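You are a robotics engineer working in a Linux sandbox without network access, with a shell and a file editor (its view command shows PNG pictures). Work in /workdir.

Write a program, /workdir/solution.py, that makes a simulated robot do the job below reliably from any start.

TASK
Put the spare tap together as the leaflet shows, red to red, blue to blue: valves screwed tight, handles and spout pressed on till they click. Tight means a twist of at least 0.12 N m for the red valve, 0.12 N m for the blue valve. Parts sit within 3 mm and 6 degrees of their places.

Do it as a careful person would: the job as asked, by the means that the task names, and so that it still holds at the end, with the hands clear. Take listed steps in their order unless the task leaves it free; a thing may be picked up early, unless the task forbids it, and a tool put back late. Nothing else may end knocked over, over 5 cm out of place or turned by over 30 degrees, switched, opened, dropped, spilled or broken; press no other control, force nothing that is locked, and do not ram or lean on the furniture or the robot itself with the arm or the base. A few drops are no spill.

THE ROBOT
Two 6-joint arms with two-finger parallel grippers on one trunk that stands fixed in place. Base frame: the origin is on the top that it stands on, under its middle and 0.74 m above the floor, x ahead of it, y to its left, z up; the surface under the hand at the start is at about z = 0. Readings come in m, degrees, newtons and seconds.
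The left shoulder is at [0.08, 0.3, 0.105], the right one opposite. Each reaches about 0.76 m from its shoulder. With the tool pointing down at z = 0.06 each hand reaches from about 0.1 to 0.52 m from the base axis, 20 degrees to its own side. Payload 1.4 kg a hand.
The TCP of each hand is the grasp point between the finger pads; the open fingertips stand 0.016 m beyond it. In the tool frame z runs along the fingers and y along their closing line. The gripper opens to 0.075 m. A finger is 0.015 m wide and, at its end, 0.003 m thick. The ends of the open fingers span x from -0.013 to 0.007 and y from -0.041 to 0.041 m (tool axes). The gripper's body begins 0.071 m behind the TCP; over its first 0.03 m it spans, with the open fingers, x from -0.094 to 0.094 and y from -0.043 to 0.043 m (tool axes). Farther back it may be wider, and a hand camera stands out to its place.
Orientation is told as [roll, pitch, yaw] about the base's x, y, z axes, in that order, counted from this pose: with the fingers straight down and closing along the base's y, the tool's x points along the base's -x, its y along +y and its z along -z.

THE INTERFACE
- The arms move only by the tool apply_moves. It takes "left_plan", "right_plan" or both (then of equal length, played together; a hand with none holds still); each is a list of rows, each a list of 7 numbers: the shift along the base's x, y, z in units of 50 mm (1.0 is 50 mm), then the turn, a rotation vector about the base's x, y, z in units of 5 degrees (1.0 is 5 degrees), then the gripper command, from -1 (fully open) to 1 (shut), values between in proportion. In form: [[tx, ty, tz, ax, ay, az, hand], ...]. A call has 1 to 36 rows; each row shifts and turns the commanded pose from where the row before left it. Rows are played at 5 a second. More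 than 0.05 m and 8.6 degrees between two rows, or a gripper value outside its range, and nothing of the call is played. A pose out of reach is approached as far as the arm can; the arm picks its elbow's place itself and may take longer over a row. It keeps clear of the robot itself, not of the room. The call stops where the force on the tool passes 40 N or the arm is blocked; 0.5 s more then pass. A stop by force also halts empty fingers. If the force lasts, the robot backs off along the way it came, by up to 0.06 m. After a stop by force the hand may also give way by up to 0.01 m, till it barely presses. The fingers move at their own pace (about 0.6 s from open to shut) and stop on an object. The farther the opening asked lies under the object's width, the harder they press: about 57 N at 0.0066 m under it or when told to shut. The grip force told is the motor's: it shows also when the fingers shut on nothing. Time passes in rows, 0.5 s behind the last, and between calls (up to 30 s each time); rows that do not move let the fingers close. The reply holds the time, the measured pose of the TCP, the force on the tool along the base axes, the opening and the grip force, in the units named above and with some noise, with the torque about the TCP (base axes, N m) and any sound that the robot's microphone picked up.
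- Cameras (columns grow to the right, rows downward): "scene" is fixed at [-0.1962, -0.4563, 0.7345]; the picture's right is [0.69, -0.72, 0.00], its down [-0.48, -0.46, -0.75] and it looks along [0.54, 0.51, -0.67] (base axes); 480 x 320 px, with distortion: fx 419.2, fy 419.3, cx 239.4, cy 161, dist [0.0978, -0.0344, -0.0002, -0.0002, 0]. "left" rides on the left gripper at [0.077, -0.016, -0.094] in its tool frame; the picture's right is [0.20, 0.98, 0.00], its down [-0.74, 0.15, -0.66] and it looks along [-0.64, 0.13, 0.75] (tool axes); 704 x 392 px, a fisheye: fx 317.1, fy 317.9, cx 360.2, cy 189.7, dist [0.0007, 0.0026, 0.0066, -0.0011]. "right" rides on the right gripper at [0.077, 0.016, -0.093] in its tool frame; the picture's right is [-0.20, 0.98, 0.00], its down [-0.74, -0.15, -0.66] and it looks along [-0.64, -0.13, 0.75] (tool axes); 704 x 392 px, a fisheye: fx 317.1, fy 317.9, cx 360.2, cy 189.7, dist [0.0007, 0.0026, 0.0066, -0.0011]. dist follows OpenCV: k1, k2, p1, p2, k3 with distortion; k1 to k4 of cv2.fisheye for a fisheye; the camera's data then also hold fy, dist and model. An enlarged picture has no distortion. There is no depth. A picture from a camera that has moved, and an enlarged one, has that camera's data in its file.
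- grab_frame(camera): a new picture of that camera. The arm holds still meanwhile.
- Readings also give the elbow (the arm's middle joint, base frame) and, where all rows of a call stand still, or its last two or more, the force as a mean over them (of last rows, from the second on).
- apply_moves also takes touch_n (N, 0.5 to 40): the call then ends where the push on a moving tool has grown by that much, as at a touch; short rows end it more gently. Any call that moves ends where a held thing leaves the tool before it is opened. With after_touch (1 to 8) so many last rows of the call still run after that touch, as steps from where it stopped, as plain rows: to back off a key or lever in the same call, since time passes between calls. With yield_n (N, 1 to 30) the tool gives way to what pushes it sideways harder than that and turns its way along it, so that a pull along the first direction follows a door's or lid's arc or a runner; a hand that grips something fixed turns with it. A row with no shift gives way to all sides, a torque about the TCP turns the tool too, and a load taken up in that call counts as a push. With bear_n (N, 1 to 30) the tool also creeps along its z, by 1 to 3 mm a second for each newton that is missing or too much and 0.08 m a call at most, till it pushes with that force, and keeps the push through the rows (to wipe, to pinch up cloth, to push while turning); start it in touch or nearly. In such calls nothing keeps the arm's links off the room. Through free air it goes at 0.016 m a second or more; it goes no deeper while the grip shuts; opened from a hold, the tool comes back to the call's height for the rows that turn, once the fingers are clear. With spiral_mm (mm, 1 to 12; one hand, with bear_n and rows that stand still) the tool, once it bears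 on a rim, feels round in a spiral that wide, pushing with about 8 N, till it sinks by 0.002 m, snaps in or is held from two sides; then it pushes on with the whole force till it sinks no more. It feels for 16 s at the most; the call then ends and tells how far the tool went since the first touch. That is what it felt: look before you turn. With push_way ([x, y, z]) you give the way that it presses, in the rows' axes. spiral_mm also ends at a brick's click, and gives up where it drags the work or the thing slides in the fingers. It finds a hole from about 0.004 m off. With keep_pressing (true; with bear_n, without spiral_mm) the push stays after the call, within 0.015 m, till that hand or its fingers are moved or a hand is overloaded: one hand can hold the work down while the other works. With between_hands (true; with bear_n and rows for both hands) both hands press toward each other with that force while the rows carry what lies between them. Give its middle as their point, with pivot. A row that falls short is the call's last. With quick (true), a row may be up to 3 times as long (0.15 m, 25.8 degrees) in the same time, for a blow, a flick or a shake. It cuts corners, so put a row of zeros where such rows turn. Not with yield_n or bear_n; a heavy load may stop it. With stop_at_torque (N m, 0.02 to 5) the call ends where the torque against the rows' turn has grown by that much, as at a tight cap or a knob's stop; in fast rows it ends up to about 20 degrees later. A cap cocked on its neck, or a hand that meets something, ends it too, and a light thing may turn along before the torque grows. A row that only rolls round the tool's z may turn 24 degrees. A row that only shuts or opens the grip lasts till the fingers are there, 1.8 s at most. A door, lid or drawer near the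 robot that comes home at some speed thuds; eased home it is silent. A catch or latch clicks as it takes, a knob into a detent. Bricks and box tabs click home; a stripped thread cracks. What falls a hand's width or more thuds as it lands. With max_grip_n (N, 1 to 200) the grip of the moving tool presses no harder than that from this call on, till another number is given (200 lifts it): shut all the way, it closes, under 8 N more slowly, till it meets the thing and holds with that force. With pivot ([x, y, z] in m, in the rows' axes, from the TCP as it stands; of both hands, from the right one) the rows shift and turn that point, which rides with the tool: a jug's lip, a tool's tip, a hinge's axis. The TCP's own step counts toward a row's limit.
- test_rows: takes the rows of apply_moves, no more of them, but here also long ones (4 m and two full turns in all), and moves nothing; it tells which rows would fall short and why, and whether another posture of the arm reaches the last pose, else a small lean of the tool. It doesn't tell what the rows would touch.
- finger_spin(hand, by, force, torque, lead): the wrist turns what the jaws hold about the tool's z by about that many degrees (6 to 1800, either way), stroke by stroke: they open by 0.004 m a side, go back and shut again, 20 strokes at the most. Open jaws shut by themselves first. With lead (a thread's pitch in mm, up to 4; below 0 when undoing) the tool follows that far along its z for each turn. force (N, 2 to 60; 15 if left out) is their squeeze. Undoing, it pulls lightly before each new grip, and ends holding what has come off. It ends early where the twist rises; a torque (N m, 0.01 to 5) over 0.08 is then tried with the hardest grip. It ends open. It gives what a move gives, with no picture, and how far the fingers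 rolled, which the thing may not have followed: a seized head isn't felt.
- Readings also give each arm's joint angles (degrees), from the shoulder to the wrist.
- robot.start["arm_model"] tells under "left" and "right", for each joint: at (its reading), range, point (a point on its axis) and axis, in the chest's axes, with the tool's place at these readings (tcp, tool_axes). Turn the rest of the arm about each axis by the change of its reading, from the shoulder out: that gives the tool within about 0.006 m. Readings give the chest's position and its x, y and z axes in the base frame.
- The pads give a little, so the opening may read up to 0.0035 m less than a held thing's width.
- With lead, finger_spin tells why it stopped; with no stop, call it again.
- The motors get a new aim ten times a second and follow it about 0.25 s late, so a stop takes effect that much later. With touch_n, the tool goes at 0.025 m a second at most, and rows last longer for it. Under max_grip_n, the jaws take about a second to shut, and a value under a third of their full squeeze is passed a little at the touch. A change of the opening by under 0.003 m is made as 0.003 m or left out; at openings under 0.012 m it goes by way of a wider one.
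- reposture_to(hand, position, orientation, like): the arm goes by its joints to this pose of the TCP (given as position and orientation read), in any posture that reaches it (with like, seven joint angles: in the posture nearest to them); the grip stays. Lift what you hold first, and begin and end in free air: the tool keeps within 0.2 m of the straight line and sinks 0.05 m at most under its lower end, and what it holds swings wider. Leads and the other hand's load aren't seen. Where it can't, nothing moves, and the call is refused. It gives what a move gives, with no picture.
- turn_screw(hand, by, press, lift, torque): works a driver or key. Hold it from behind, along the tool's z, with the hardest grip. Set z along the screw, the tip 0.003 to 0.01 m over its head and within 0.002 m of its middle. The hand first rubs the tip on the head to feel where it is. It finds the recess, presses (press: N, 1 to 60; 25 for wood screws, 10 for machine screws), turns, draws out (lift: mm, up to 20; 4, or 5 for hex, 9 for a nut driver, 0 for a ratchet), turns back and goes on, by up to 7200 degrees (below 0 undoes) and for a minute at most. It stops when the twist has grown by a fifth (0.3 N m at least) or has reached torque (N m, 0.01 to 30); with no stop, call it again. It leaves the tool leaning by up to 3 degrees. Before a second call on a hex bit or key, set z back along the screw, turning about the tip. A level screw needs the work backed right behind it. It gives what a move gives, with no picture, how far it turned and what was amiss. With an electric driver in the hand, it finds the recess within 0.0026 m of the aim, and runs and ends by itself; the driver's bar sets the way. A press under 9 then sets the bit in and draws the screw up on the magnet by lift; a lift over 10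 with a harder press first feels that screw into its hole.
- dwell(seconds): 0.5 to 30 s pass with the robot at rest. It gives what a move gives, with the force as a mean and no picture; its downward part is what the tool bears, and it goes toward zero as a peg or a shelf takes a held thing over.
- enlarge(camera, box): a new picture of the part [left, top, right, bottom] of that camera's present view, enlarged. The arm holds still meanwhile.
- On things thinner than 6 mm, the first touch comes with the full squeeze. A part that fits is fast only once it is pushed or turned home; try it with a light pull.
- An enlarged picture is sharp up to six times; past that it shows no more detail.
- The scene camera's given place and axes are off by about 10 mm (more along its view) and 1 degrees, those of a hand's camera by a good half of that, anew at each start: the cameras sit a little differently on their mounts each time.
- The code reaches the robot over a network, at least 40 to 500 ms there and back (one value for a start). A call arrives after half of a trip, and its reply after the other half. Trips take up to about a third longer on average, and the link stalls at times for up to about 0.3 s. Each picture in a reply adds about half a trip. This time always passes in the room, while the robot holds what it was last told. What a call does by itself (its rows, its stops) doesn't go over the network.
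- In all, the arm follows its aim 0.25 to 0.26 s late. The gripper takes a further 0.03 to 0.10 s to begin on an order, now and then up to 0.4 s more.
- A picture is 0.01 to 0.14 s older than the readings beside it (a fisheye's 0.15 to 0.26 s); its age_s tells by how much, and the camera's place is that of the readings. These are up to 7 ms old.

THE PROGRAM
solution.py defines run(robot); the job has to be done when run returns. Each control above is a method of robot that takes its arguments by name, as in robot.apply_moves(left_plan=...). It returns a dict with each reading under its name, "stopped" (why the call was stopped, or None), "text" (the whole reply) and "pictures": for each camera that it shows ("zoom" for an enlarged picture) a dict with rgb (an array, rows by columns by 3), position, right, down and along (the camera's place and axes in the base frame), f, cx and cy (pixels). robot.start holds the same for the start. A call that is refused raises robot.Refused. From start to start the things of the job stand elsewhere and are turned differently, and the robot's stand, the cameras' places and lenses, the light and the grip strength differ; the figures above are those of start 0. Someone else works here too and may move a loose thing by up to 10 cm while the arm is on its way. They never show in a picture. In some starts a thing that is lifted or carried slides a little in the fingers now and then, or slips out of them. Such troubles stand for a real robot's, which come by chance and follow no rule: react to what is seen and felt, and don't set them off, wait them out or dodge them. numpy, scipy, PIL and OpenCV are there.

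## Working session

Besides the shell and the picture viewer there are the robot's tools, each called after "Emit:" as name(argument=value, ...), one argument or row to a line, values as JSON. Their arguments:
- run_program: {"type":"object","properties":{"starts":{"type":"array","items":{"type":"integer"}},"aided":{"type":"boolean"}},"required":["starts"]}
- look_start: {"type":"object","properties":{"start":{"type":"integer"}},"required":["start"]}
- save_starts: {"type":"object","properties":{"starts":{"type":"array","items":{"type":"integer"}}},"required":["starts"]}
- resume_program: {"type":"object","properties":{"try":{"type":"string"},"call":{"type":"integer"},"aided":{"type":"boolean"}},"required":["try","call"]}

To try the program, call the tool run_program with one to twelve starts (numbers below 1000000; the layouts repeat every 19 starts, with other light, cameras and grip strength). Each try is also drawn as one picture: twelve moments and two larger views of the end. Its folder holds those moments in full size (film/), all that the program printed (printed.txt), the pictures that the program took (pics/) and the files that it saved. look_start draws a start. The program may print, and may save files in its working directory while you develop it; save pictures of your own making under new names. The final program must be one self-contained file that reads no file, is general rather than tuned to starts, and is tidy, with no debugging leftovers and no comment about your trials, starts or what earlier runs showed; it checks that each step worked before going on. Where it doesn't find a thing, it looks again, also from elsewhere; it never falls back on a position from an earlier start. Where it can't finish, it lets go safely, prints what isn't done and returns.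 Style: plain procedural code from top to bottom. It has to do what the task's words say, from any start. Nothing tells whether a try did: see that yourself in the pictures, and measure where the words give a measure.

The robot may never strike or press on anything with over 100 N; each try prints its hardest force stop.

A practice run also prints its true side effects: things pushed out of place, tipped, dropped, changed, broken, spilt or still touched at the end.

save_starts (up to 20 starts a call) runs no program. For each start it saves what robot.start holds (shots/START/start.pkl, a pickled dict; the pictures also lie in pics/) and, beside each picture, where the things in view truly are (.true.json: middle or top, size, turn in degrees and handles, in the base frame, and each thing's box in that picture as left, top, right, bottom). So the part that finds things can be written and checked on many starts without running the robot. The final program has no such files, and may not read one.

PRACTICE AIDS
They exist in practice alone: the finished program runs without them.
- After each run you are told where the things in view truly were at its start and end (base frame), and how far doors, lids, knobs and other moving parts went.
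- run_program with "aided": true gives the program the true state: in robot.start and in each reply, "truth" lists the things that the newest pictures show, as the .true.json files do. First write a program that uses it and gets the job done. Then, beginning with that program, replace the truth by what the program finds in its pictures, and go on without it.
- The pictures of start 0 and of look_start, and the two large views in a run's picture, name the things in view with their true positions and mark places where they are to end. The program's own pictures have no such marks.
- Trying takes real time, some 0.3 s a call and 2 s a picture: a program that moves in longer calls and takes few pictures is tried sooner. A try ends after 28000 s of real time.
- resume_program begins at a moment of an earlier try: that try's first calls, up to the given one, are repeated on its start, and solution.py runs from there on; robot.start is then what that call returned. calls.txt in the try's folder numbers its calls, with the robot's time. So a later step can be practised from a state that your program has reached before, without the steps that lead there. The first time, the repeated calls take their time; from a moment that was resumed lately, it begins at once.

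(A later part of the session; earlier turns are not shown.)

```bash
cd /workdir && cat src/g_plan.py src/h_act.py
```

```text
# ---------------------------------------------------------------- the parts, and how to hold them

FINGER_OUTLINE = np.array([(7, 0, -25), (7, 0, 0), (6, 0, 16), (-6, 0, 17), (-14, 0, 0), (-34, 0, -25)]) * MM


def leaning(lean, turn=0.0):
    """A tool that points down a part's axis and closes along its y, then leans about y."""
    return about(1, lean * DEG) @ DOWN @ about(2, turn * DEG)


def finger_rim(R):
    t = np.linspace(0, 1, 20)[:, None]
    return np.vstack([a + t * (b - a) for a, b in zip(FINGER_OUTLINE[:-1], FINGER_OUTLINE[1:])]) @ R.T


def grasp_list(rows):
    """Tool frames in a part's frame, with the opening to come with, the width held, a drawback, and whether it can seat the part."""
    return dict(zip(("tool", "opening", "width", "cost", "seats"), map(np.array, zip(*rows))))


def some(grasps, which):
    return {key: column[which] for key, column in grasps.items()}


def tips_height(tool, opening):
    return apply(tool, [(x, y, 0.0167) for x in (-0.006, 0.006) for y in (-opening / 2 - 0.002, opening / 2 + 0.002)])[:, 2].min()


def valve_grasps():
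    """On the hexagon, or else, to get a valve out of a corner, on its thread, on its stem or end to end."""
    rows, lying = [], on_its_side(0, 0, 0)
    holds = ((0.0203, 1, 0.022, 0.0), (0.0152, -1, 0.019, 0.2), (0.0385, 1, 0.007, 0.4), (0.049, 1, 0.007, 0.6))
    for (edge, way, width, drawback), lean, turn, roll, spare in product(
            holds, (-45, -50, -55, -60, -65, -70, -80, -90, -100, -110, -120, -130), (0, 180), (0, -12, 12, -24, 24), (2, 4, 7, 11)):
        R, opening = leaning(lean, turn), width + 2 * spare * MM
        rim = finger_rim(R)
        for depth in np.arange(0.0095, 0.003, -0.001):
            x = depth - rim[:, 0].max()
            tool = flat(0, 0, roll * DEG) @ frame([x, 0, edge - way * (way * rim[np.abs(rim[:, 0] + x) < 0.012, 2]).min()], R)
            if tips_height(lying @ tool, opening) > 0.0015:
                cost = drawback + abs(roll) / 50 + 2 / spare - 0.18 + (0.0095 - depth) * 60
                rows.append((tool, opening, width, cost, drawback == 0 and lean > -85 and abs(roll) < 20))
                break
    for lean, turn, shift in product((0, -12, 12, -24, 24), (0, 180), (0, -0.003, 0.003)):
        tool = flat(0, shift, 90 * DEG) @ upright_grasp(lean, 1.5, 9) @ flat(0, 0, turn * DEG)
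        rows.append((inv(lying) @ tool, 0.074, 0.062, 0.5 + abs(shift) * 80, False))
    return grasp_list(rows)


def upright_grasp(lean, lowest, middle):
    """From above, the fingertips down to one height and the pads centred on the axis at another."""
    R = leaning(lean)
    rim = finger_rim(R)
    z = lowest * MM - rim[:, 2].min()
    level = rim[np.abs(rim[:, 2] + z - middle * MM) < 0.001, 0]
    return frame([-(level.min() + level.max()) / 2, 0, z], R)


def upright_grasps(turn, lowest, middle, width, openings):
    return grasp_list((flat(0, 0, turn * DEG) @ upright_grasp(lean, lowest, middle), opening, width,
                       (lean / 35) ** 2 + 0.3 * k, abs(lean) < 45)
                      for lean in range(-60, 61, 10) for k, opening in enumerate(openings))


def spout_grasps():
    """On the rising tube or the start of its bend, so that a push goes straight down the spigot."""
    places = [(frame([0, 0, z * MM]), 0.0) for z in (50, 70)]
    places += [(frame([0.0505, 0, 0.083], about(1, a * DEG)) @ frame([-0.0505, 0, 0]), a / 50) for a in (10, 30)]
    grasps = grasp_list((place @ frame(R=about(2, turn * DEG) @ leaning(lean)) @ frame([0.004, 0, -0.003]), 0.046, 0.018,
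                         drawback + abs(abs(lean) - 55) / 80, True)
                        for place, drawback in places for turn in range(0, 360, 15)
                        for lean in (-90, -75, -60, -45, -30, -15, 15, 30, 45, 60, 75, 90))
    balls = np.vstack([hand_balls(hand, 0.046) for hand in HANDS])
    X = apply(np.stack([backed(grasps["tool"], d) for d in (0, 0.02, 0.04)], 1), balls[:, :3])
    return some(grasps, room_to(part_blocks("spout", np.eye(4)), X, balls[:, 3]).min(1) > 0.004)


def backed(T, distance):
    return T @ frame([0, 0, -distance])


def turns(step):
    return flat(0, 0, np.arange(0, 360, step) * DEG)


def balls_of(points):
    return np.array(points, float) * MM


def part_blocks(kind, T):
    if kind == "valve":
        return [drum(T, 9.5, 0, 16), drum(T, 13.5, 16, 19), drum(T, 11.5, 19, 37), drum(T, 3.5, 37, 62)]
    if kind == "shroud":
        return [drum(T, 19.5, 0, 27)]
    if kind == "handle":
        return [drum(T, 11, 0, 27)] + [rod(*apply(T, np.array([(x, y, 19), (-x, -y, 19)]) * MM), 0.005) for x, y in ((24, 0), (0, 24))]
    line = apply(T, SPOUT_LINE)
    return [rod(a, b, 0.01) for a, b in zip(line[:-1], line[1:])]


SPOUT_LINE = np.array([(0, 0, 0)] + [(50.5 - 50.5 * np.cos(a), 0, 83 + 50.5 * np.sin(a))
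                                     for a in np.linspace(0, np.pi, 7)] + [(101, 0, 69)]) * MM
KINDS = {
    "valve": {
        "model": VALVE, "grasps": valve_grasps(), "seat": 0.0575, "way_in": 0.03,
        "pick_turns": turns(360), "seat_turns": turns(10),
        "balls": balls_of([(0, 0, 8, 9), (0, 0, 18, 13), (0, 0, 28, 11), (0, 0, 45, 4), (0, 0, 58, 4)])},
    "shroud": {
        "model": SHROUD, "grasps": upright_grasps(0, 4, 9, 0.038, (0.066, 0.052)), "seat": 0.074, "way_in": 0.052,
        "pick_turns": turns(15), "seat_turns": turns(15),
        "balls": balls_of([(x, y, z, 8) for x, y in ((12, 0), (-12, 0), (0, 12), (0, -12)) for z in (7, 20)])},
    "handle": {
        "model": HANDLE, "grasps": upright_grasps(45, 11, 19, 0.026, (0.056, 0.044)), "seat": 0.103, "way_in": 0.026,
        "pick_turns": turns(90), "seat_turns": turns(90),
        "balls": balls_of([(0, 0, 10, 11)] + [(x, y, 19, 6) for x, y in ((23, 0), (-23, 0), (0, 23), (0, -23))])},
    "spout": {
        "model": SPOUT, "grasps": spout_grasps(), "seat": 0.08, "way_in": 0.032,
        "pick_turns": turns(360), "seat_turns": turns(360),
        "balls": np.vstack([np.c_[np.linspace(a, b, 3 + 3 * (a[2] == 0)), [0.011] * (3 + 3 * (a[2] == 0))] for a, b in zip(SPOUT_LINE[:-1], SPOUT_LINE[1:])]
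                           + [balls_of([(0, 0, -14, 7)])])},
}


def kind_of(name):
    return name.split()[-1]


def post(tap, name):
    """The foot of the post on which a part belongs, turned as the part has to be."""
    return tap @ {"red": flat(0, 0.078), "blue": flat(0, -0.078), "spout": flat(0, 0, np.pi)}[name.split()[0]]


def seat(tap, name):
    return post(tap, name) @ frame([0, 0, KINDS[kind_of(name)]["seat"]])


def obstacles(job, hand, without=None):
    """Everything that one arm has to keep clear of, but for one part."""
    tap, other = job["tap"], job["arms"][HANDS[hand == "left"]]
    blocks = fixtures(job) + [drum(tap, 16, 0, 80), rod(*apply(tap, [(0, -0.07, 0.045), (0, 0.07, 0.045)]), 0.01)]
    blocks += [drum(post(tap, colour), radius, 0, top) for colour in COLOURS for radius, top in ((20, 74), (27, 29))]
    blocks += [drum(np.eye(4), 50, 0, 70), drum(np.eye(4), 25, 0, 900), block(flat(0.78, 0), (0.1, 2, 2))]
    blocks += [block(job["things"]["leaflet"] @ frame([0.075, 0, 0.132], about(1, 30 * DEG)) @ frame([0.05, 0, 0]), (0.052, 0.212, 0.155))]
    for name, T in job["parts"].items():
        if name != without:
            blocks += part_blocks(kind_of(name), T)
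    shoulder, elbow, wrist, tool = chain(other["hand"], other["q"])
    blocks += [rod(shoulder * [1, 1, 0], shoulder, 0.06), rod(shoulder, elbow, 0.055), rod(elbow, wrist, 0.055),
               rod(wrist, tool[:3, 3], 0.07), rod(*apply(tool, [(-0.07, 0, -0.09), (0.085, 0, -0.1)]), 0.055)]
    return blocks


def ease(arm, tools, gaps, blocks):
    """How well a hand gets through each sequence of tool frames: up to 2, and -9 where it doesn't."""
    q = motor_posture(arm, tools)
    room = joint_room(q).min(-1)
    ok = (room > 1 * DEG) & (np.abs(np.diff(q, axis=-2)).max((-1, -2), initial=0) < 40 * DEG)
    score, gaps = np.full(room.shape, -9.0), np.broadcast_to(gaps, room.shape)
    for gap in np.unique(gaps[ok]):
        these = ok & (gaps == gap)
        clear = np.concatenate([clearance(arm, chunk, hand_balls(arm["hand"], gap), blocks, True).min(-1)
                                for chunk in np.array_split(q[these], these.sum() // 200 + 1)])
        roomy = 1.5 * np.sqrt(np.clip(clear / 0.01, 0, 1)) + 0.5 * np.minimum(room[these] / (8 * DEG), 1)
        score[these] = np.where(clear > 0, roomy, -9)
    return score


STAND_OFF = 0.04


def pick_ease(arm, grasps, poses, blocks):
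    """For each pose of a part on the table and each grasp: how well it can be taken or put down."""
    tools = poses[:, None] @ grasps["tool"]
    ways = np.stack([backed(tools, STAND_OFF), backed(tools, 0.018), tools, raised(tools, 0.022)], -3)
    return ease(arm, ways, grasps["opening"], blocks)


def seat_ease(arm, kind, grasps, poses, blocks):
    way_in = KINDS[kind]["way_in"]
    tools = raised(poses[:, None] @ grasps["tool"], 0.006 * (kind == "valve"))
    down = np.stack([raised(tools, way_in), raised(tools, way_in / 2), tools], -3)
    away = np.stack([tools, backed(tools, 0.015), backed(tools, 0.03)], -3)
    return np.minimum(ease(arm, down, grasps["width"], blocks), ease(arm, away, grasps["width"] + 0.016, blocks) + 0.3)


def best_transfer(arm, grasps, starts, ends, blocks, end_ease):
    """The best grasp, with the poses of the part at which it begins and ends."""
    pick = pick_ease(arm, grasps, starts, blocks)
    shortlist = np.argsort(grasps["cost"] - pick.max(0))[:250]
    shortlist = shortlist[pick.max(0)[shortlist] > -9]
    if not len(shortlist) or not len(ends):
        return {"score": -9}
    pick, grasps = pick[:, None, shortlist], some(grasps, shortlist)
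    put = end_ease(grasps)
    score = 0.6 * np.minimum(pick, put) + 0.2 * (pick + put) - grasps["cost"]
    i, j, g = np.unravel_index(score.argmax(), score.shape)
    return {**some(grasps, g), "score": score.max(), "hand": arm["hand"], "start": starts[i], "end": ends[j]}


def plan_transfer(job, name):
    """Chooses hand and grasp to bring a part to its seat or, where none does, to a spot on the table from which one does."""
    kind, arms = kind_of(name), job["arms"].values()
    grasps, blocks = KINDS[kind]["grasps"], {hand: obstacles(job, hand, name) for hand in HANDS}
    starts, seats = job["parts"][name] @ KINDS[kind]["pick_turns"], seat(job["tap"], name) @ KINDS[kind]["seat_turns"]
    seating = some(grasps, grasps["seats"])
    seating["cost"] = seating["cost"] + (kind == "valve") * np.abs(seating["tool"][:, 2, 2] + 0.55)
    plans = [{**best_transfer(arm, seating, starts, seats, blocks[arm["hand"]],
                              lambda g: seat_ease(arm, kind, g, seats, blocks[arm["hand"]])), "to_seat": True} for arm in arms]
    if max(plan["score"] for plan in plans) < 0.8 and kind != "spout":
        spots, plain = free_spots(job, name), some(seating, np.argsort(seating["cost"])[:10])
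        onward = np.max([(np.minimum(pick_ease(arm, plain, spots, blocks[arm["hand"]]),
                                     seat_ease(arm, kind, plain, seats, blocks[arm["hand"]]).max(0)) - plain["cost"]).max(1)
                         for arm in arms], 0)
        spots = spots[onward > max(onward.max() - 0.3, 0)]
        spots = spots[::len(spots) // 40 + 1]
        for arm in arms:
            plan = best_transfer(arm, grasps, starts, spots, blocks[arm["hand"]], lambda g: pick_ease(arm, g, spots, blocks[arm["hand"]]))
            plans.append({**plan, "score": plan["score"] - 0.5, "to_seat": False})
    plan = max(plans, key=lambda plan: plan["score"])
    if plan["score"] < -3:
        raise Trouble(f"no hand can get at the {name}")
    return plan


def free_spots(job, name):
    """Poses in which a part can be put down on open table."""
    x, y = (v.ravel() for v in np.meshgrid(np.arange(0.12, 0.45, 0.04), np.arange(-0.48, 0.49, 0.04)))
    blocks = obstacles(job, "left", name) + obstacles(job, "right", name)[-5:]
    room = room_to(blocks, np.c_[x, y, 0 * x + 0.015][:, None], 0.0)
    free = (room > 0.055) & (np.abs(y - job["tap"][1, 3]) < 0.42)
    x, y, yaw = np.broadcast_arrays(x[free, None], y[free, None], np.arange(0, 360, 30) * DEG)
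    return (on_its_side if kind_of(name) == "valve" else flat)(x.ravel(), y.ravel(), yaw.ravel())


# ---------------------------------------------------------------- moving

def mirrored(hand, degrees):
    """A posture that is given for the right arm."""
    return np.array(degrees) * DEG * ([1] * 6 if hand == "right" else [-1, 1, 1, 1, -1, -1])


def read_pose(reply, hand):
    R = Rotation.from_euler("xyz", reply[hand + "_orientation"], degrees=True).as_matrix()
    return frame(reply[hand + "_position"], R @ DOWN)


def new_job(robot):
    job = {"robot": robot, "arms": {}, "things": {}, "parts": {}, "seated": []}
    for hand in HANDS:
        tool = read_pose(robot.start, hand)
        job["arms"][hand] = {"hand": hand, "errors": USUAL_ERRORS, "sightings": [], "q": inverse(hand, tool), "slack": np.zeros(6),
                             "mount": inv(tool) @ camera_of(robot.start["pictures"][hand])["T"], "opening": OPEN, "load": None}
    note_readings(job, robot.start)
    return job


def note_readings(job, reply):
    for hand, arm in job["arms"].items():
        q = inverse(hand, read_pose(reply, hand))
        arm["slack"] = np.clip(arm["slack"] + (q - arm["q"]) / max(arm["errors"][10], 0.1 * DEG), -1, 1)
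        arm.update(q=q, gap=reply[hand + "_finger_gap"], force=np.array(reply[hand + "_wrist_force"]))


def call(job, control, **arguments):
    try:
        reply = getattr(job["robot"], control)(**arguments)
    except job["robot"].Refused as refusal:
        raise Trouble(f"{control} was refused: {refusal}")
    if "left_position" in reply:
        note_readings(job, reply)
    return reply


def tool_of(arm):
    return true_tool(arm["hand"], arm["errors"], arm["q"], arm["slack"])


def play(job, paths, pace=1.0, rest=0, **options):
    """Leads the arms through close sequences of postures; pace is a share of the top speed."""
    plans = {}
    for hand, path in paths.items():
        arm = job["arms"][hand]
        plans[hand] = rows_through(forward(hand, np.vstack([arm["q"], path])), 1 - 2 * arm["opening"] / OPEN, 0.045 * pace, 8.2 * DEG * pace)
    count = max(map(len, plans.values())) + rest
    for first in range(0, count, 36):
        rows = {hand + "_plan": (plan + [[0.0] * 6 + plan[-1][6:]] * (count - len(plan)))[first:first + 36] for hand, plan in plans.items()}
        reply = call(job, "apply_moves", **rows, **options)
        if reply["stopped"]:
            return reply
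    for hand, path in paths.items():
        arm = job["arms"][hand]
        for left_to_go in arm["q"] - path:
            arm["slack"] = np.where(np.abs(left_to_go) > 1.5 * DEG, np.sign(left_to_go), arm["slack"])
    return reply


def glide(job, arm, T, pace=0.4, rest=0, **options):
    """Moves a hand straight to where it is truly at T."""
    start = tool_of(arm)
    t = np.linspace(0, 1, int(apart(start, T) / 0.004 + norm(untwist(inv(start) @ T)[3:]) / (2 * DEG)) + 2)[:, None]
    R = rot(t * rvec(T[:3, :3] @ start[:3, :3].T)) @ start[:3, :3]
    q = motor_posture(arm, frame(start[:3, 3] + t * (T[:3, 3] - start[:3, 3]), R))
    slack = np.clip(arm["slack"] + (q[1:] - q[0]) / (0.05 * DEG), -1, 1)
    return play(job, {arm["hand"]: q[1:] + arm["errors"][10] * slack}, pace, rest, **options)


def settle_at(job, arm, T, within=0.0007):
    """Glides to T, and again while the readings show that the hand has stopped short."""
    for _ in range(4):
        if glide(job, arm, T, rest=1)["stopped"]:
            raise Trouble(f"the {arm['hand']} hand met something")
        if apart(tool_of(arm), T) < within:
            break


def set_opening(job, arm, opening, **options):
    arm["opening"] = min(opening, OPEN)
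    return call(job, "apply_moves", **{arm["hand"] + "_plan": [[0.0] * 6 + [1 - 2 * arm["opening"] / OPEN]] * 2}, **options)


def load_balls(arm):
    if arm["load"] is None:
        return hand_balls(arm["hand"], max(arm["gap"], arm["opening"]))
    balls = KINDS[kind_of(arm["load"])]["balls"]
    return hand_balls(arm["hand"], arm["gap"], np.c_[apply(arm["held"], balls[:, :3]), balls[:, 3]])


def travel(job, arm, q):
    """Takes an arm round all known obstacles to a posture."""
    for _ in range(2):
        corners = find_path(arm, arm["q"], q, load_balls(arm), obstacles(job, arm["hand"], arm["load"]))
        path = np.vstack([between(a, b, 2 * DEG)[1:] for a, b in zip(corners[:-1], corners[1:])])
        reply = play(job, {arm["hand"]: path}, 0.8, 1)
        if reply["stopped"]:
            raise Trouble(f"the {arm['hand']} arm was stopped on its way: {reply['stopped']}")
        if np.abs(arm["q"] - q).max() < 4 * DEG:
            return
    raise Trouble(f"the {arm['hand']} arm didn't get where it should")


PARKED = (-58, -38, 103, 82, 24, 111)


def make_way(job, hand):
    """Parks the other arm, and gives this one."""
    other = job["arms"][HANDS[hand == "left"]]
    if np.abs(other["q"] - mirrored(other["hand"], PARKED)).max() > 6 * DEG:
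        travel(job, other, mirrored(other["hand"], PARKED))
    return job["arms"][hand]


# ---------------------------------------------------------------- looking

def look(job, arm):
    reply = call(job, "grab_frame", camera=arm["hand"])
    cam = prepare(camera_of(reply["pictures"][arm["hand"]]))
    cam.update({key: arm[key] for key in ("hand", "q", "slack", "gap")})
    return aim_camera(job, cam)


def look_closer(job, cam, model, T):
    """An enlarged picture of a shape that is in the hand camera's present view."""
    uv = project(cam, apply(T, outline(model, apply(inv(T), cam["T"][:3, 3]), 0.004)[0]))
    size = min(np.ptp(uv, axis=0).max() + 50, 300)
    corner = np.clip((uv.min(0) + uv.max(0) - size) / 2, 0, np.array(cam["hidden"].shape[::-1]) - size)
    reply = call(job, "enlarge", camera=cam["hand"], box=[int(v) for v in np.r_[corner, corner + size]])
    zoom = camera_of(reply["pictures"]["zoom"])
    zoom = {**zoom, "rgb": cv2.resize(zoom["rgb"], None, fx=0.75, fy=0.75, interpolation=cv2.INTER_AREA),
            "f": zoom["f"] * 0.75, "c": (zoom["c"] + 0.5) * 0.75 - 0.5}
    zoom = prepare(zoom, cam["cast"])
    zoom.update({key: cam[key] for key in ("hand", "q", "slack", "gap")})
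    return aim_camera(job, zoom)


def screened(job, cam, without):
    """A picture that knows which things other than one may hide what lies behind them."""
    solids = placed(TAP, job["tap"]) if without != "tap" else []
    if "holder" in job["things"] and without != "holder":
        solids = solids + placed(HOLDER[:1], job["things"]["holder"])
    arm = job["arms"][cam["hand"]]
    for name, T in job["parts"].items():
        if name != without:
            solids = solids + placed(KINDS[kind_of(name)]["model"], cam["tool"] @ arm["held"] if name == arm["load"] else T)
    return {**cam, "screen": solids}


def refit(cam, model, T, axes, spread, reach):
    """Fits a shape that is near T; spread (mm, degrees) tells how it may have moved along and about the axes."""
    local = inv(axes) @ T
    model, spread = placed(model, local), np.array(spread) * np.repeat([MM, DEG], 3)
    fitted, quality, H = fit([cam], model, slide(cam, model, axes, reach)[1], spread, prior=axes)
    return fitted @ local, quality, H


def sight_tap(job, cam):
    """The tap's pose in this picture, or None; a good sighting also improves the arm's calibration."""
    view = screened(job, cam, "tap")
    if len(edges_in(view, TAP, job["tap"])[0]) < 150:
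        return None
    T, quality, H = refit(view, TAP, job["tap"], job["tap"], (10, 10, 10, 2, 2, 2), 24)
    if quality < 0.45:
        return None
    note_sighting(job, cam, T, H)
    seen = inv(cam["T"]) @ T
    calibrate(job)
    return aim_camera(job, cam)["T"] @ seen


def viewpoint(job, arm, point, distance=0.2, unlike=()):
    """The best posture in which a hand's camera looks at a point, from another side than those in unlike, and its merit."""
    tilt, heading, roll = (v.ravel() * DEG for v in np.meshgrid((5, 15, 25, 35, 45), range(0, 360, 30), range(0, 360, 20)))
    R = about(2, heading) @ about(1, np.pi - tilt) @ about(2, roll)
    tools = frame(point - distance * R[..., 2], R @ about(0, -8 * DEG)) @ inv(arm["mount"])
    blocks = obstacles(job, arm["hand"])
    q = motor_posture(arm, tools)
    ok = joint_room(q) > 3 * DEG
    if not ok.any():
        return None, -9
    q, way, tilt = q[ok], -R[ok, :, 2], tilt[ok]
    room = clearance(arm, q, hand_balls(arm["hand"], OPEN), blocks)
    sight = room_to(blocks, point + way[:, None] * np.arange(0.06, distance, 0.01)[:, None], 0.0)
    merit = np.minimum(room / 0.03, 1) + np.minimum(sight / 0.03, 1) - tilt - 0.1 * np.abs(q - arm["q"]).max(1) - 9 * (room < 0.015)
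    for eye in unlike:
        merit -= 2 * np.maximum(1 - angle_between(way, eye - point) / (35 * DEG), 0)
    return q[merit.argmax()], merit.max()


SURVEY = ((6, -12, 100, 79, -42, -77), (-5, -14, 90, 72, 45, 105), (22, -30, 100, 80, 35, 110), (-20, -35, 98, 82, 35, 108), PARKED)


def survey(job):
    """Lifts both hands, looks the table over, and finds the tap and everything round it."""
    arms, cams = job["arms"].values(), []
    starts = {arm["hand"]: forward(arm["hand"], arm["q"]) for arm in arms}
    lifted = {hand: np.array([raised(T, 0.02), frame(T[:3, 3] * [1, 1, 0] + [-0.01, 0, 0.27], about(1, -33 * DEG) @ DOWN)])
              for hand, T in starts.items()}
    play(job, {hand: inverse(hand, T) for hand, T in lifted.items()})
    for posture in SURVEY:
        play(job, {arm["hand"]: between(arm["q"], mirrored(arm["hand"], posture), 2 * DEG)[1:] for arm in arms}, rest=1)
        cams += [look(job, arm) for arm in arms]
    for arm in arms:
        arm["mount"] = camera_mount(arm["hand"], [{**cam, "T": arm["mount"], "hidden": cam["blind"]} for cam in cams if cam["hand"] == arm["hand"]])
    find_tap(job, [aim_camera(job, cam) for cam in cams])
    job["things"]["leaflet"] = find_leaflet(cams)
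    for cam in cams:
        mark_taken(job, cam)
    holder = find_board(job, cams, HOLDER)
    if holder is not None:
        job["things"]["holder"] = holder
        job["parts"]["spout"] = find_spout(cams, holder)[0]
    kit = find_board(job, cams, FILTER_BLOCK)
    if kit is not None:
        job["things"]["kit"] = flat(*kit[:2, 3], wrap(yaw_of(kit), np.pi))
    for kind in FINDERS:
        for found in agreed(job, cams, kind):
            names = [f"{colour} {kind}" for colour in COLOURS if found["colour"] in (colour, None)]
            names = [name for name in names if name not in job["parts"]]
            if names:
                job["parts"][names[0]] = found["T"]
```

```bash
cd /workdir && cat dev/exp1.py dev/hooks.py dev/build.sh dev/env.py dev/util.py dev/sheet.py; head -c 5000 runs/011_start7/printed.txt
```

```text
def run(robot):
    job=new_job(robot); survey(job)
    print({k:(T[:3,3]*1e3).round() for k,T in job['parts'].items()})
    for h,a in job['arms'].items(): print(h,a['errors']/DEG)
    # close-ups of all kinds
    for name in('red valve','blue valve','spout','red handle','red shroud'):
        kind=kind_of(name); model=KINDS[kind]['model']; eyes=[]
        for k in range(3):
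            p=apply(job['parts'][name],[.04,0,.07] if kind=='spout' else MIDDLES[kind][:3,3])
            h=max(HANDS,key=lambda h:viewpoint(job,job['arms'][h],p,.28 if kind=='spout' else .19,eyes)[1]); arm=make_way(job,h)
            q,m=viewpoint(job,arm,p,.28 if kind=='spout' else .19,eyes); travel(job,arm,q); cam=look(job,arm); eyes.append(cam['T'][:3,3]); print(name,h,round(m,2))
            sight_tap(job,cam); T=job['parts'][name]
            T,q,_=refit(screened(job,cam,name),model,T,frame(p),(8,8,3,2,2,10),30); job['parts'][name]=T
            z=look_closer(job,cam,model,T); refit(screened(job,z,name),model,T,frame(p),(8,8,3,2,2,10),6)
    # small steps near the tap
    for h in HANDS:
        arm=make_way(job,h); q,m=viewpoint(job,arm,job['tap'][:3,3]+[0,0,.07],.2); travel(job,arm,q)
        print(h,'errors',arm['errors']/DEG)
        T0=None; cmd=np.zeros(3)
        for d in [(0,0,0),(0,0,0)]+[(0,2,0)]*3+[(0,-2,0)]*4+[(2,0,0)]*3+[(-2,0,0)]*4+[(0,0,-4)]*2:
            call(job,'apply_moves',**{h+'_plan':[[d[0]/50,d[1]/50,d[2]/50,0,0,0,-1],[0,0,0,0,0,0,-1]]}); cmd+=d
            cam=look(job,arm); T,qq,_=_refit(screened(job,cam,'tap'),TAP,job['tap'],job['tap'],(10,10,10,2,2,2),24)
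            true=job['tap']@inv(T)@cam['tool']; rd=forward(h,arm['q']); pred=tool_of(arm)
            if T0 is None: T0,R0,P0,q0=true,rd,pred,arm['q']
            print(cmd,'read',(rd-R0)[:3,3]*1e3,'pred',(pred-P0)[:3,3]*1e3,'true',(true-T0)[:3,3]*1e3,'dq',(arm['q']-q0)/DEG,'dqt',(inverse(h,true)-inverse(h,T0))/DEG,arm['force'])
# ---- development hooks
import pickle,time
np.set_printoptions(precision=2,suppress=True,linewidth=200)
SC=np.array([1e3]*3+[1/DEG]*3); DEV={'n':0,'k':0,'cams':[],'t':0}
_call=call
def call(job,control,**a):
    r=_call(job,control,**a); DEV['n']+=1; DEV['job']=job; DEV['t']=r.get('time',DEV['t']); DEV['last']=r
    if r.get('truth'): DEV['truth']=r['truth']
    if control not in('grab_frame','enlarge') and (r.get('stopped') or control!='apply_moves' or any(not k.endswith('_plan') for k in a) or 'short' in r['text']):
        txt=' '.join(l for l in r['text'].split('\n') if not l.startswith(('left_','right_','chest','time')))
        print('   #%d %s %s -> %s | %s'%(DEV['n'],control,{k:(np.round(v,3).tolist() if not isinstance(v,str) else v) for k,v in a.items() if not k.endswith('_plan')},r.get('stopped'),txt[:600]))
    return r
def dev_draw(cam,items,tag,scale=1):
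    im=cam['rgb'][:,:,::-1].copy()
    im=np.clip(im*(110/max(np.median(im),40))**.6,0,255).astype(np.uint8)
    for (model,T),col in zip(items,[(0,255,0),(255,0,255),(0,255,255)]):
        X,D=edges_in(cam,model,T,4)
        for u in project(cam,apply(T,X)): cv2.circle(im,(int(round(u[0])),int(round(u[1]))),0,col,-1)
    DEV['k']+=1; cv2.imwrite('d%03d_%03d_%s.png'%(DEV['k'],DEV['n'],tag),im)
def model_name(m):
    return next((n for n in('TAP','VALVE','SHROUD','HANDLE','SPOUT','HOLDER') if globals()[n] is m),'other').lower()
_refit=refit
def refit(cam,model,T,axes,spread,reach):
    r=_refit(cam,model,T,axes,spread,reach); n=model_name(model)
    dev_draw(cam,[(model,r[0])],n)
    print('   d%03d fit %s q=%.2f n=%d moved'%(DEV['k'],n,r[1],len(edges_in(cam,model,r[0])[0])),(untwist(inv(axes)@r[0]@inv(T)@axes)*SC).round(1))
    DEV['cams'].append(dict(name=n,k=DEV['k'],T=r[0],T0=T,axes=axes,spread=spread,reach=reach,q=r[1],cam={k:cam[k] for k in('rgb','f','c','fisheye','dist','hand','q','slack','gap','T','tool','cast','screen') if k in cam}))
    return r
def dev_save():
    job=DEV['job']; pickle.dump(({k:v for k,v in job.items() if k!='robot'},DEV['cams']),open('dev.pkl','wb'))
_run=run
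def run(robot):
    try: _run(robot)
    finally: dev_save()
#!/bin/bash
cd /workdir; cat src/*.py $1 dev/hooks.py > solution.py; python3 -c "import solution"
import glob
for f in sorted(glob.glob('/workdir/src/*.py'))+['/workdir/dev/util.py']: exec(compile(open(f).read(),f,'exec'))
import pickle,glob,sys,time,json
sys.path.insert(0,'/workdir/dev')
from sheet import sheet
np.set_printoptions(precision=2,suppress=True,linewidth=200)
SC=np.array([1e3]*3+[1/DEG]*3)
def draw(cam,items,scale=1,gain=1,mask=False):
    im=cam['rgb'][:,:,::-1].astype(float)*gain
    if mask: im[cam['hidden']]=im[cam['hidden']]*.6+[60,0,0]
    im=cv2.resize(np.clip(im,0,255).astype(np.uint8),None,fx=scale,fy=scale,interpolation=cv2.INTER_CUBIC)
    for model,T in items:
        X,D=edges_in(cam,model,T,3)
        for u in (project(cam,apply(T,X))+.5)*scale-.5: cv2.circle(im,(int(round(u[0])),int(round(u[1]))),0 if scale<3 else 1,(0,255,0),-1)
    return im
def read_tool(r,h): return frame(r[h+'_position'],Rotation.from_euler('xyz',r[h+'_orientation'],degrees=True).as_matrix()@DOWN)
def views(path):
    out=[]; hist={h:[] for h in HANDS}
    for n,k,r in pickle.load(open(path+'/log.pkl','rb')):
        if 'left_position' in r:
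            R=r
            for h in HANDS: hist[h].append(inverse(h,read_tool(r,h)))
        if n in('grab_frame','enlarge') and k['camera']!='scene':
            h=k['camera']; c=prepare(camera_of(list(r['pictures'].values())[0])); c.update(hand=h,tool=read_tool(R,h),gap=R[h+'_finger_gap'],hist=list(hist[h]),truth=r.get('truth')); out.append(c)
    return out
def refine(data,fn,G,spread,sigmas=(3,2,1.5,1,1,1),px=3):
    G=dict(G); G0=dict(G); keys=list(spread); groups=[]
    for d in data:
        if not any(d['g'] is g for g in groups): groups.append(d['g'])
    N=len(keys)+6*len(groups)
    for sigma in sigmas:
      for it in range(2):
        H=np.zeros((N,N)); b=np.zeros(N); q=[]
        for d in data:
            c=d['c']; T=d['g']['T']; o=len(keys)+6*[g is d['g'] for g in groups].index(True)
            eye=apply(inv(T),c['T'][:3,3]); step=px*d.get('k',1)*norm(eye)/c['f'][0]; m=fn(G)
            X,D=outline(m,eye,step); ok=shows(c,project(c,apply(T,X)))&in_sight(m,X,eye)
            uv,n=with_normals(c,T,X[ok],D[ok]); e,w=nearest_edges(c,uv,n,sigma*d.get('k',1)); q.append(w.mean())
            J=np.zeros((len(uv),N))
            for i,k in enumerate(keys):
                X2,_=outline(fn({**G,k:G[k]+1e-4}),eye,step)
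                if len(X2)==len(X): J[:,i]=((project(c,apply(T,X2[ok]))-uv)*n).sum(1)/1e-4
            J[:,o:o+6]=(((project(c,apply(T@NUDGES,X[ok]))-uv)*n).sum(-1)/1e-5).T
            w=w*d.get('w',1)/(sigma*d.get('k',1))**2; H+=J.T@(J*w[:,None]); b+=J.T@(w*e)
        P=1/np.r_[[spread[k] for k in keys],np.concatenate([g['spread'] for g in groups])]**2
        x0=np.r_[[G[k]-G0[k] for k in keys],np.concatenate([untwist(inv(g['T0'])@g['T']) for g in groups])]
        x=np.linalg.solve(H+np.diag(P),b-P*x0)
        for i,k in enumerate(keys): G[k]+=x[i]
        for j,g in enumerate(groups): g['T']=g['T']@twist(x[len(keys)+6*j:][:6])
    sd=np.sqrt(np.diag(np.linalg.inv(H+np.diag(P))))
    print('quality',np.round(np.mean(q),2),'dict('+', '.join(f'{k}={G[k]:.2f}' for k in G)+')'); print('unsure',{k:round(float(sd[i]),2) for i,k in enumerate(keys) if sd[i]>.25})
    return G
SURVEYS={int(d.split('start')[1]):d for d in sorted(glob.glob('/workdir/runs/008_*')+glob.glob('/workdir/runs/009_*')+glob.glob('/workdir/runs/010_*'))}
def truths(path):
    out=[]
    for n,k,r in pickle.load(open(path+'/log.pkl','rb')):
        for t in r.get('truth') or []:
            if not any(o['name']==t['name'] and norm(np.subtract(o['centre'],t['centre']))<.01 for o in out): out.append(t)
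    return out
def offline(path,n=8):
    L=pickle.load(open(path+'/log.pkl','rb')); st=L[0][2]
    job={'arms':{h:dict(hand=h,errors=USUAL_ERRORS.copy(),sightings=[],mount=inv(read_tool(st,h))@camera_of(st['pictures'][h])['T']) for h in HANDS}}
    cams=views(path)[:n]
    for c in cams:
        c['q']=c['hist'][-1]; c['slack']=np.clip((c['hist'][-1]-c['hist'][-2])/(.3*DEG),-1,1)
    for h in HANDS:
        a=job['arms'][h]; a['mount']=camera_mount(h,[{**c,'T':a['mount']} for c in cams if c['hand']==h])
    for c in cams: aim_camera(job,c)
    return job,cams
def survey(s):
    job,cams,tr=pickle.load(open(f'/workdir/v/survey{s}.pkl','rb'))
    for c in cams: aim_camera(job,prepare(c))
    return job,cams,tr
def crop(im,uv,r,size):
    M=np.array([[size/2/r,0,size/2-uv[0]*size/2/r],[0,size/2/r,size/2-uv[1]*size/2/r]])
    return cv2.warpAffine(im,M,(size,size),flags=cv2.INTER_CUBIC)
import sys,cv2,numpy as np
def sheet(ims,out,cols=2,w=None,labels=None):
    H=max(i.shape[0] for i in ims);W=max(i.shape[1] for i in ims)
    t=[]
    for k,i in enumerate(ims):
        c=np.zeros((H,W,3),np.uint8); c[:i.shape[0],:i.shape[1]]=i if i.ndim==3 else i[...,None]
        if w: c=cv2.resize(c,(w,int(H*w/W)),interpolation=cv2.INTER_AREA if w<W else cv2.INTER_CUBIC)
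        if labels: cv2.putText(c,str(labels[k]),(4,16),0,0.5,(0,160,160),2)
        t.append(c)
    while len(t)%cols: t.append(np.zeros_like(t[0]))
    cv2.imwrite(out,np.vstack([np.hstack(t[i:i+cols]) for i in range(0,len(t),cols)]))
if __name__=='__main__':
    out,cols,w=sys.argv[1],int(sys.argv[2]),int(sys.argv[3]); f=sys.argv[4:]
    sheet([cv2.imread(x) for x in f],out,cols,w or None,[x.split('/')[-1][:-4] for x in f])
{'spout': array([ 410., -151.,   27.]), 'blue valve': array([204., -75.,  15.]), 'red valve': array([ 221., -133.,   15.]), 'blue handle': array([370., -34.,   0.]), 'red handle': array([543., 321.,   0.]), 'red shroud': array([138., 212.,   0.]), 'blue shroud': array([205., 315.,  -0.])}
left [ 0.51 -0.44 -0.26  3.3   0.52 -0.14  0.11  0.25  0.35  0.19 -0.03 -0.03  0.01 -0.07 -0.46 -0.21 -0.03]
right [ 0.6  -0.8  -0.61  1.38  0.85  1.17  0.1   0.21  0.29  0.03  0.03 -0.02  0.   -0.04  0.43  0.04  0.08]
red valve right 1.83
   d001 fit tap q=0.70 n=234 moved [ 0.8  0.6  1.3  0.3  0.4 -0.3]
   d002 fit valve q=0.63 n=169 moved [-0.4 -1.6  0.4 -2.3  0.  -2.4]
   d003 fit valve q=0.47 n=527 moved [ 0.1 -0.5 -0.7 -1.2  0.1 -0.8]
red valve right 1.35
   d004 fit tap q=0.71 n=328 moved [ 0.4  0.9 -1.5 -0.1  0.4  0.2]
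   d005 fit valve q=0.64 n=169 moved [-0.1  0.7 -0.5  3.2 -0.1  2.1]
   d006 fit valve q=0.41 n=592 moved [ 0.2 -0.6  0.3 -1.1  0.  -0.5]
red valve right 1.06
   d007 fit tap q=0.72 n=320 moved [1.2 1.8 1.4 0.3 0.6 0.2]
   d008 fit valve q=0.70 n=150 moved [ 0.8  0.1 -1.1 -1.9  0.  -1.2]
   d009 fit valve q=0.48 n=535 moved [-1.  -1.6  2.2 -1.7  0.1 -1.6]
blue valve right 1.73
   d010 fit tap q=0.69 n=662 moved [ 1.  -2.2  2.6 -0.4  0.4  0.2]
   d011 fit valve q=0.66 n=172 moved [-0.6  0.9  0.   0.4  0.1 -2.5]
   d012 fit valve q=0.46 n=581 moved [-0.4 -0.   1.   0.1  0.   0.6]
blue valve right 1.32
   d013 fit tap q=0.75 n=503 moved [ 2.8 -0.3  1.2  0.2  0.1 -0.3]
   d014 fit valve q=0.63 n=161 moved [ 1.6  1.  -3.4 -1.7 -0.2  1. ]
   d015 fit valve q=0.47 n=585 moved [-1.1 -0.3  1.7 -0.1 -0.1  0.6]
blue valve right 1.2
   d016 fit tap q=0.75 n=426 moved [ 0.9 -1.  -0.7  0.1  0.6 -0.1]
   d017 fit valve q=0.62 n=160 moved [ 0.2 -2.6 -2.  -4.3 -0.7 -2.1]
   d018 fit valve q=0.45 n=530 moved [-1.5  1.   2.9  2.1  0.3  2.2]
spout right 1.11
   d019 fit tap q=0.67 n=388 moved [-2.6  2.2 -1.4  0.2  1.1  0.1]
   d020 fit spout q=0.57 n=151 moved [ 0.2  4.2 -4.   0.7 -0.1 -2.8]
   d021 fit spout q=0.56 n=359 moved [-0.3 -1.9  1.   0.1  0.3  1.5]
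spout left 1.13
   d022 fit tap q=0.76 n=469 moved [-1.2 -2.9  0.3 -0.3  1.4  0. ]
   d023 fit spout q=0.61 n=150 moved [ 1.  -9.   1.7 -0.6  0.6  1.6]
   d024 fit spout q=0.59 n=390 moved [-0.2  0.4 -0.5 -0.3 -0.  -0.2]
spout right 0.72
   d025 fit tap q=0.67 n=452 moved [-0.5  1.1 -0.7 -0.1  0.2  0.1]
   d026 fit spout q=0.60 n=160 moved [ 1.4  6.6  1.9  0.3 -1.   0.8]
   d027 fit spout q=0.57 n=382 moved [ 0.6 -0.9  0.   0.1 -0.  -0.9]
red handle left 1.29
   d028 fit handle q=0.51 n=135 moved [-0.1  0.1 -6.2 -1.7  0.2 -3. ]
   d029 fit handle q=0.31 n=520 moved [-0.2 -0.3 -1.  -2.4  1.8 -0.7]
red handle left 1.05
   d030 fit handle q=0.55 n=139 moved [ 6.7 -1.3 -1.9 -1.1  1.3 -1.1]
   d031 fit handle q=0.24 n=545 moved [-3.8  0.5  3.5  0.1  0.9  0.7]
red handle left 0.76
   d032 fit handle q=0.59 n=136 moved [-6.6  1.3 -1.2  1.3 -0.4  2.1]
   d033 fit handle q=0.30 n=500 moved [ 1.  -1.   2.6 -0.4 -2.  -0.7]
red shroud left 1.78
   d034 fit tap q=0.78 n=291 moved [-2.9 -2.7 -2.2  0.4  0.5 -0.4]
   d035 fit shroud q=0.55 n=83 moved [-2.4  2.5 -5.8 -0.2  2.5 -0.1]
   d036 fit shroud q=0.38 n=390 moved [ 0.   0.4 -2.2  0.8 -0.3 -4.3]
red shroud left 1.29
   d037 fit tap q=0.74 n=138 moved [ 4.5 -2.1  8.9 -0.9 -1.   0.9]
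   d038 fit shroud q=0.48 n=98 moved [-1.4 -2.1 10.4 -0.6 -1.6  1. ]
   d039 fit shroud q=0.44 n=408 moved [ 0.1  0.3  1.3  0.1 -1.6  0.5]
red shroud left 1.26
   d040 fit shroud q=0.42 n=98 moved [ 0.   1.9  2.6 -1.3 -0.6 -0.6]
   d041 fit shroud q=0.38 n=407 moved [ 0.4 -0.1 -0.3  0.1  0.8 -0.5]
left errors [ 1.33 -0.32 -0.26  3.18  0.38  0.4   0.08  0.34  0.38  0.18 -0.01  0.03  0.01 -0.07 -0.56  0.06  0.01]
[0. 0. 0.] read [0. 0. 0.] pred [0. 0. 0.] true [0. 0. 0.] dq [0. 0. 0. 0. 0. 0.] dqt [0. 0. 0. 0. 0. 0.] [-0.1 -0.3  0.9]
[0. 0. 0.] read [0. 0. 0.] pred [0. 0. 0.] true [ 0.07 -0.13 -0.14] dq [0. 0. 0. 0. 0. 0.] dqt [ 0.01  0.09 -0.1   0.07 -0.01  0.01] [0.4 0.1 0.3]
[0. 2. 0.] read [-0.5  0.8 -0.6] pred [-0.56  0.87 -0.6 ] true [-0.13  0.75 -0.87] dq [-0.02 -0.06  0.16  0.09 -0.08 -0.01] dqt [ 0.02 -0.03  0.22 -0.02 -0.04  0.07] [-0.6 -1.7  0.1]
[0. 4. 0.] read [-0.8  3.  -0.6] pred [-0.89  3.08 -0.47] true [-0.63  2.83 -0.7 ] dq [ 0.02 -0.53  0.8  -0.03 -0.08  0.09] dqt [ 0.05 -0.46  0.73 -0.03 -0.1   0.13] [-0.6 -0.7  0.3]
[0. 6. 0.] read [-0.8  5.2 -1.7] pred [-0.91  5.32 -1.54] true [-0.88  4.88 -1.79] dq [ 0.08 -1.07  1.81 -0.61  0.01  0.1 ] dqt [ 0.09 -0.92  1.6  -0.46 -0.08  0.19] [-1.  -0.8  1.2]
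[0. 4. 0.] read [-1.   2.6 -0.9] pred [-1.06  2.61 -0.86] true [-0.21  2.8  -0.82] dq [-0.05 -0.69  1.13 -0.46 -0.    0.06] dqt [ 0.1  -0.68  1.06 -0.48 -0.07  0.21] [ 0.4  0.6 -0.8]
[0. 2. 0.] read [-1.   0.9 -0. ] pred [-1.   0.9  0. ] true [ 0.19  1.3  -0.02] dq [-0.11 -0.36  0.49 -0.17 -0.01  0.1 ] dqt [ 0.1  -0.34  0.44 -0.21 -0.05  0.16] [-0.1  0.8  0.9]
[0. 0. 0.] read [-1.3 -1.3 -0.2] pred [-1.22 -1.29 -0.24] true [ 0.28 -0.52 -0.
```

```bash
cd /workdir/runs/011_start7 && python3 ../../dev/sheet.py /workdir/v/s.png 4 440 d003* d006* d009* d012* d015* d018* d021* d024* d027* d029* d031* d033* d036* d039* d041*
```

```text
(no output)
```

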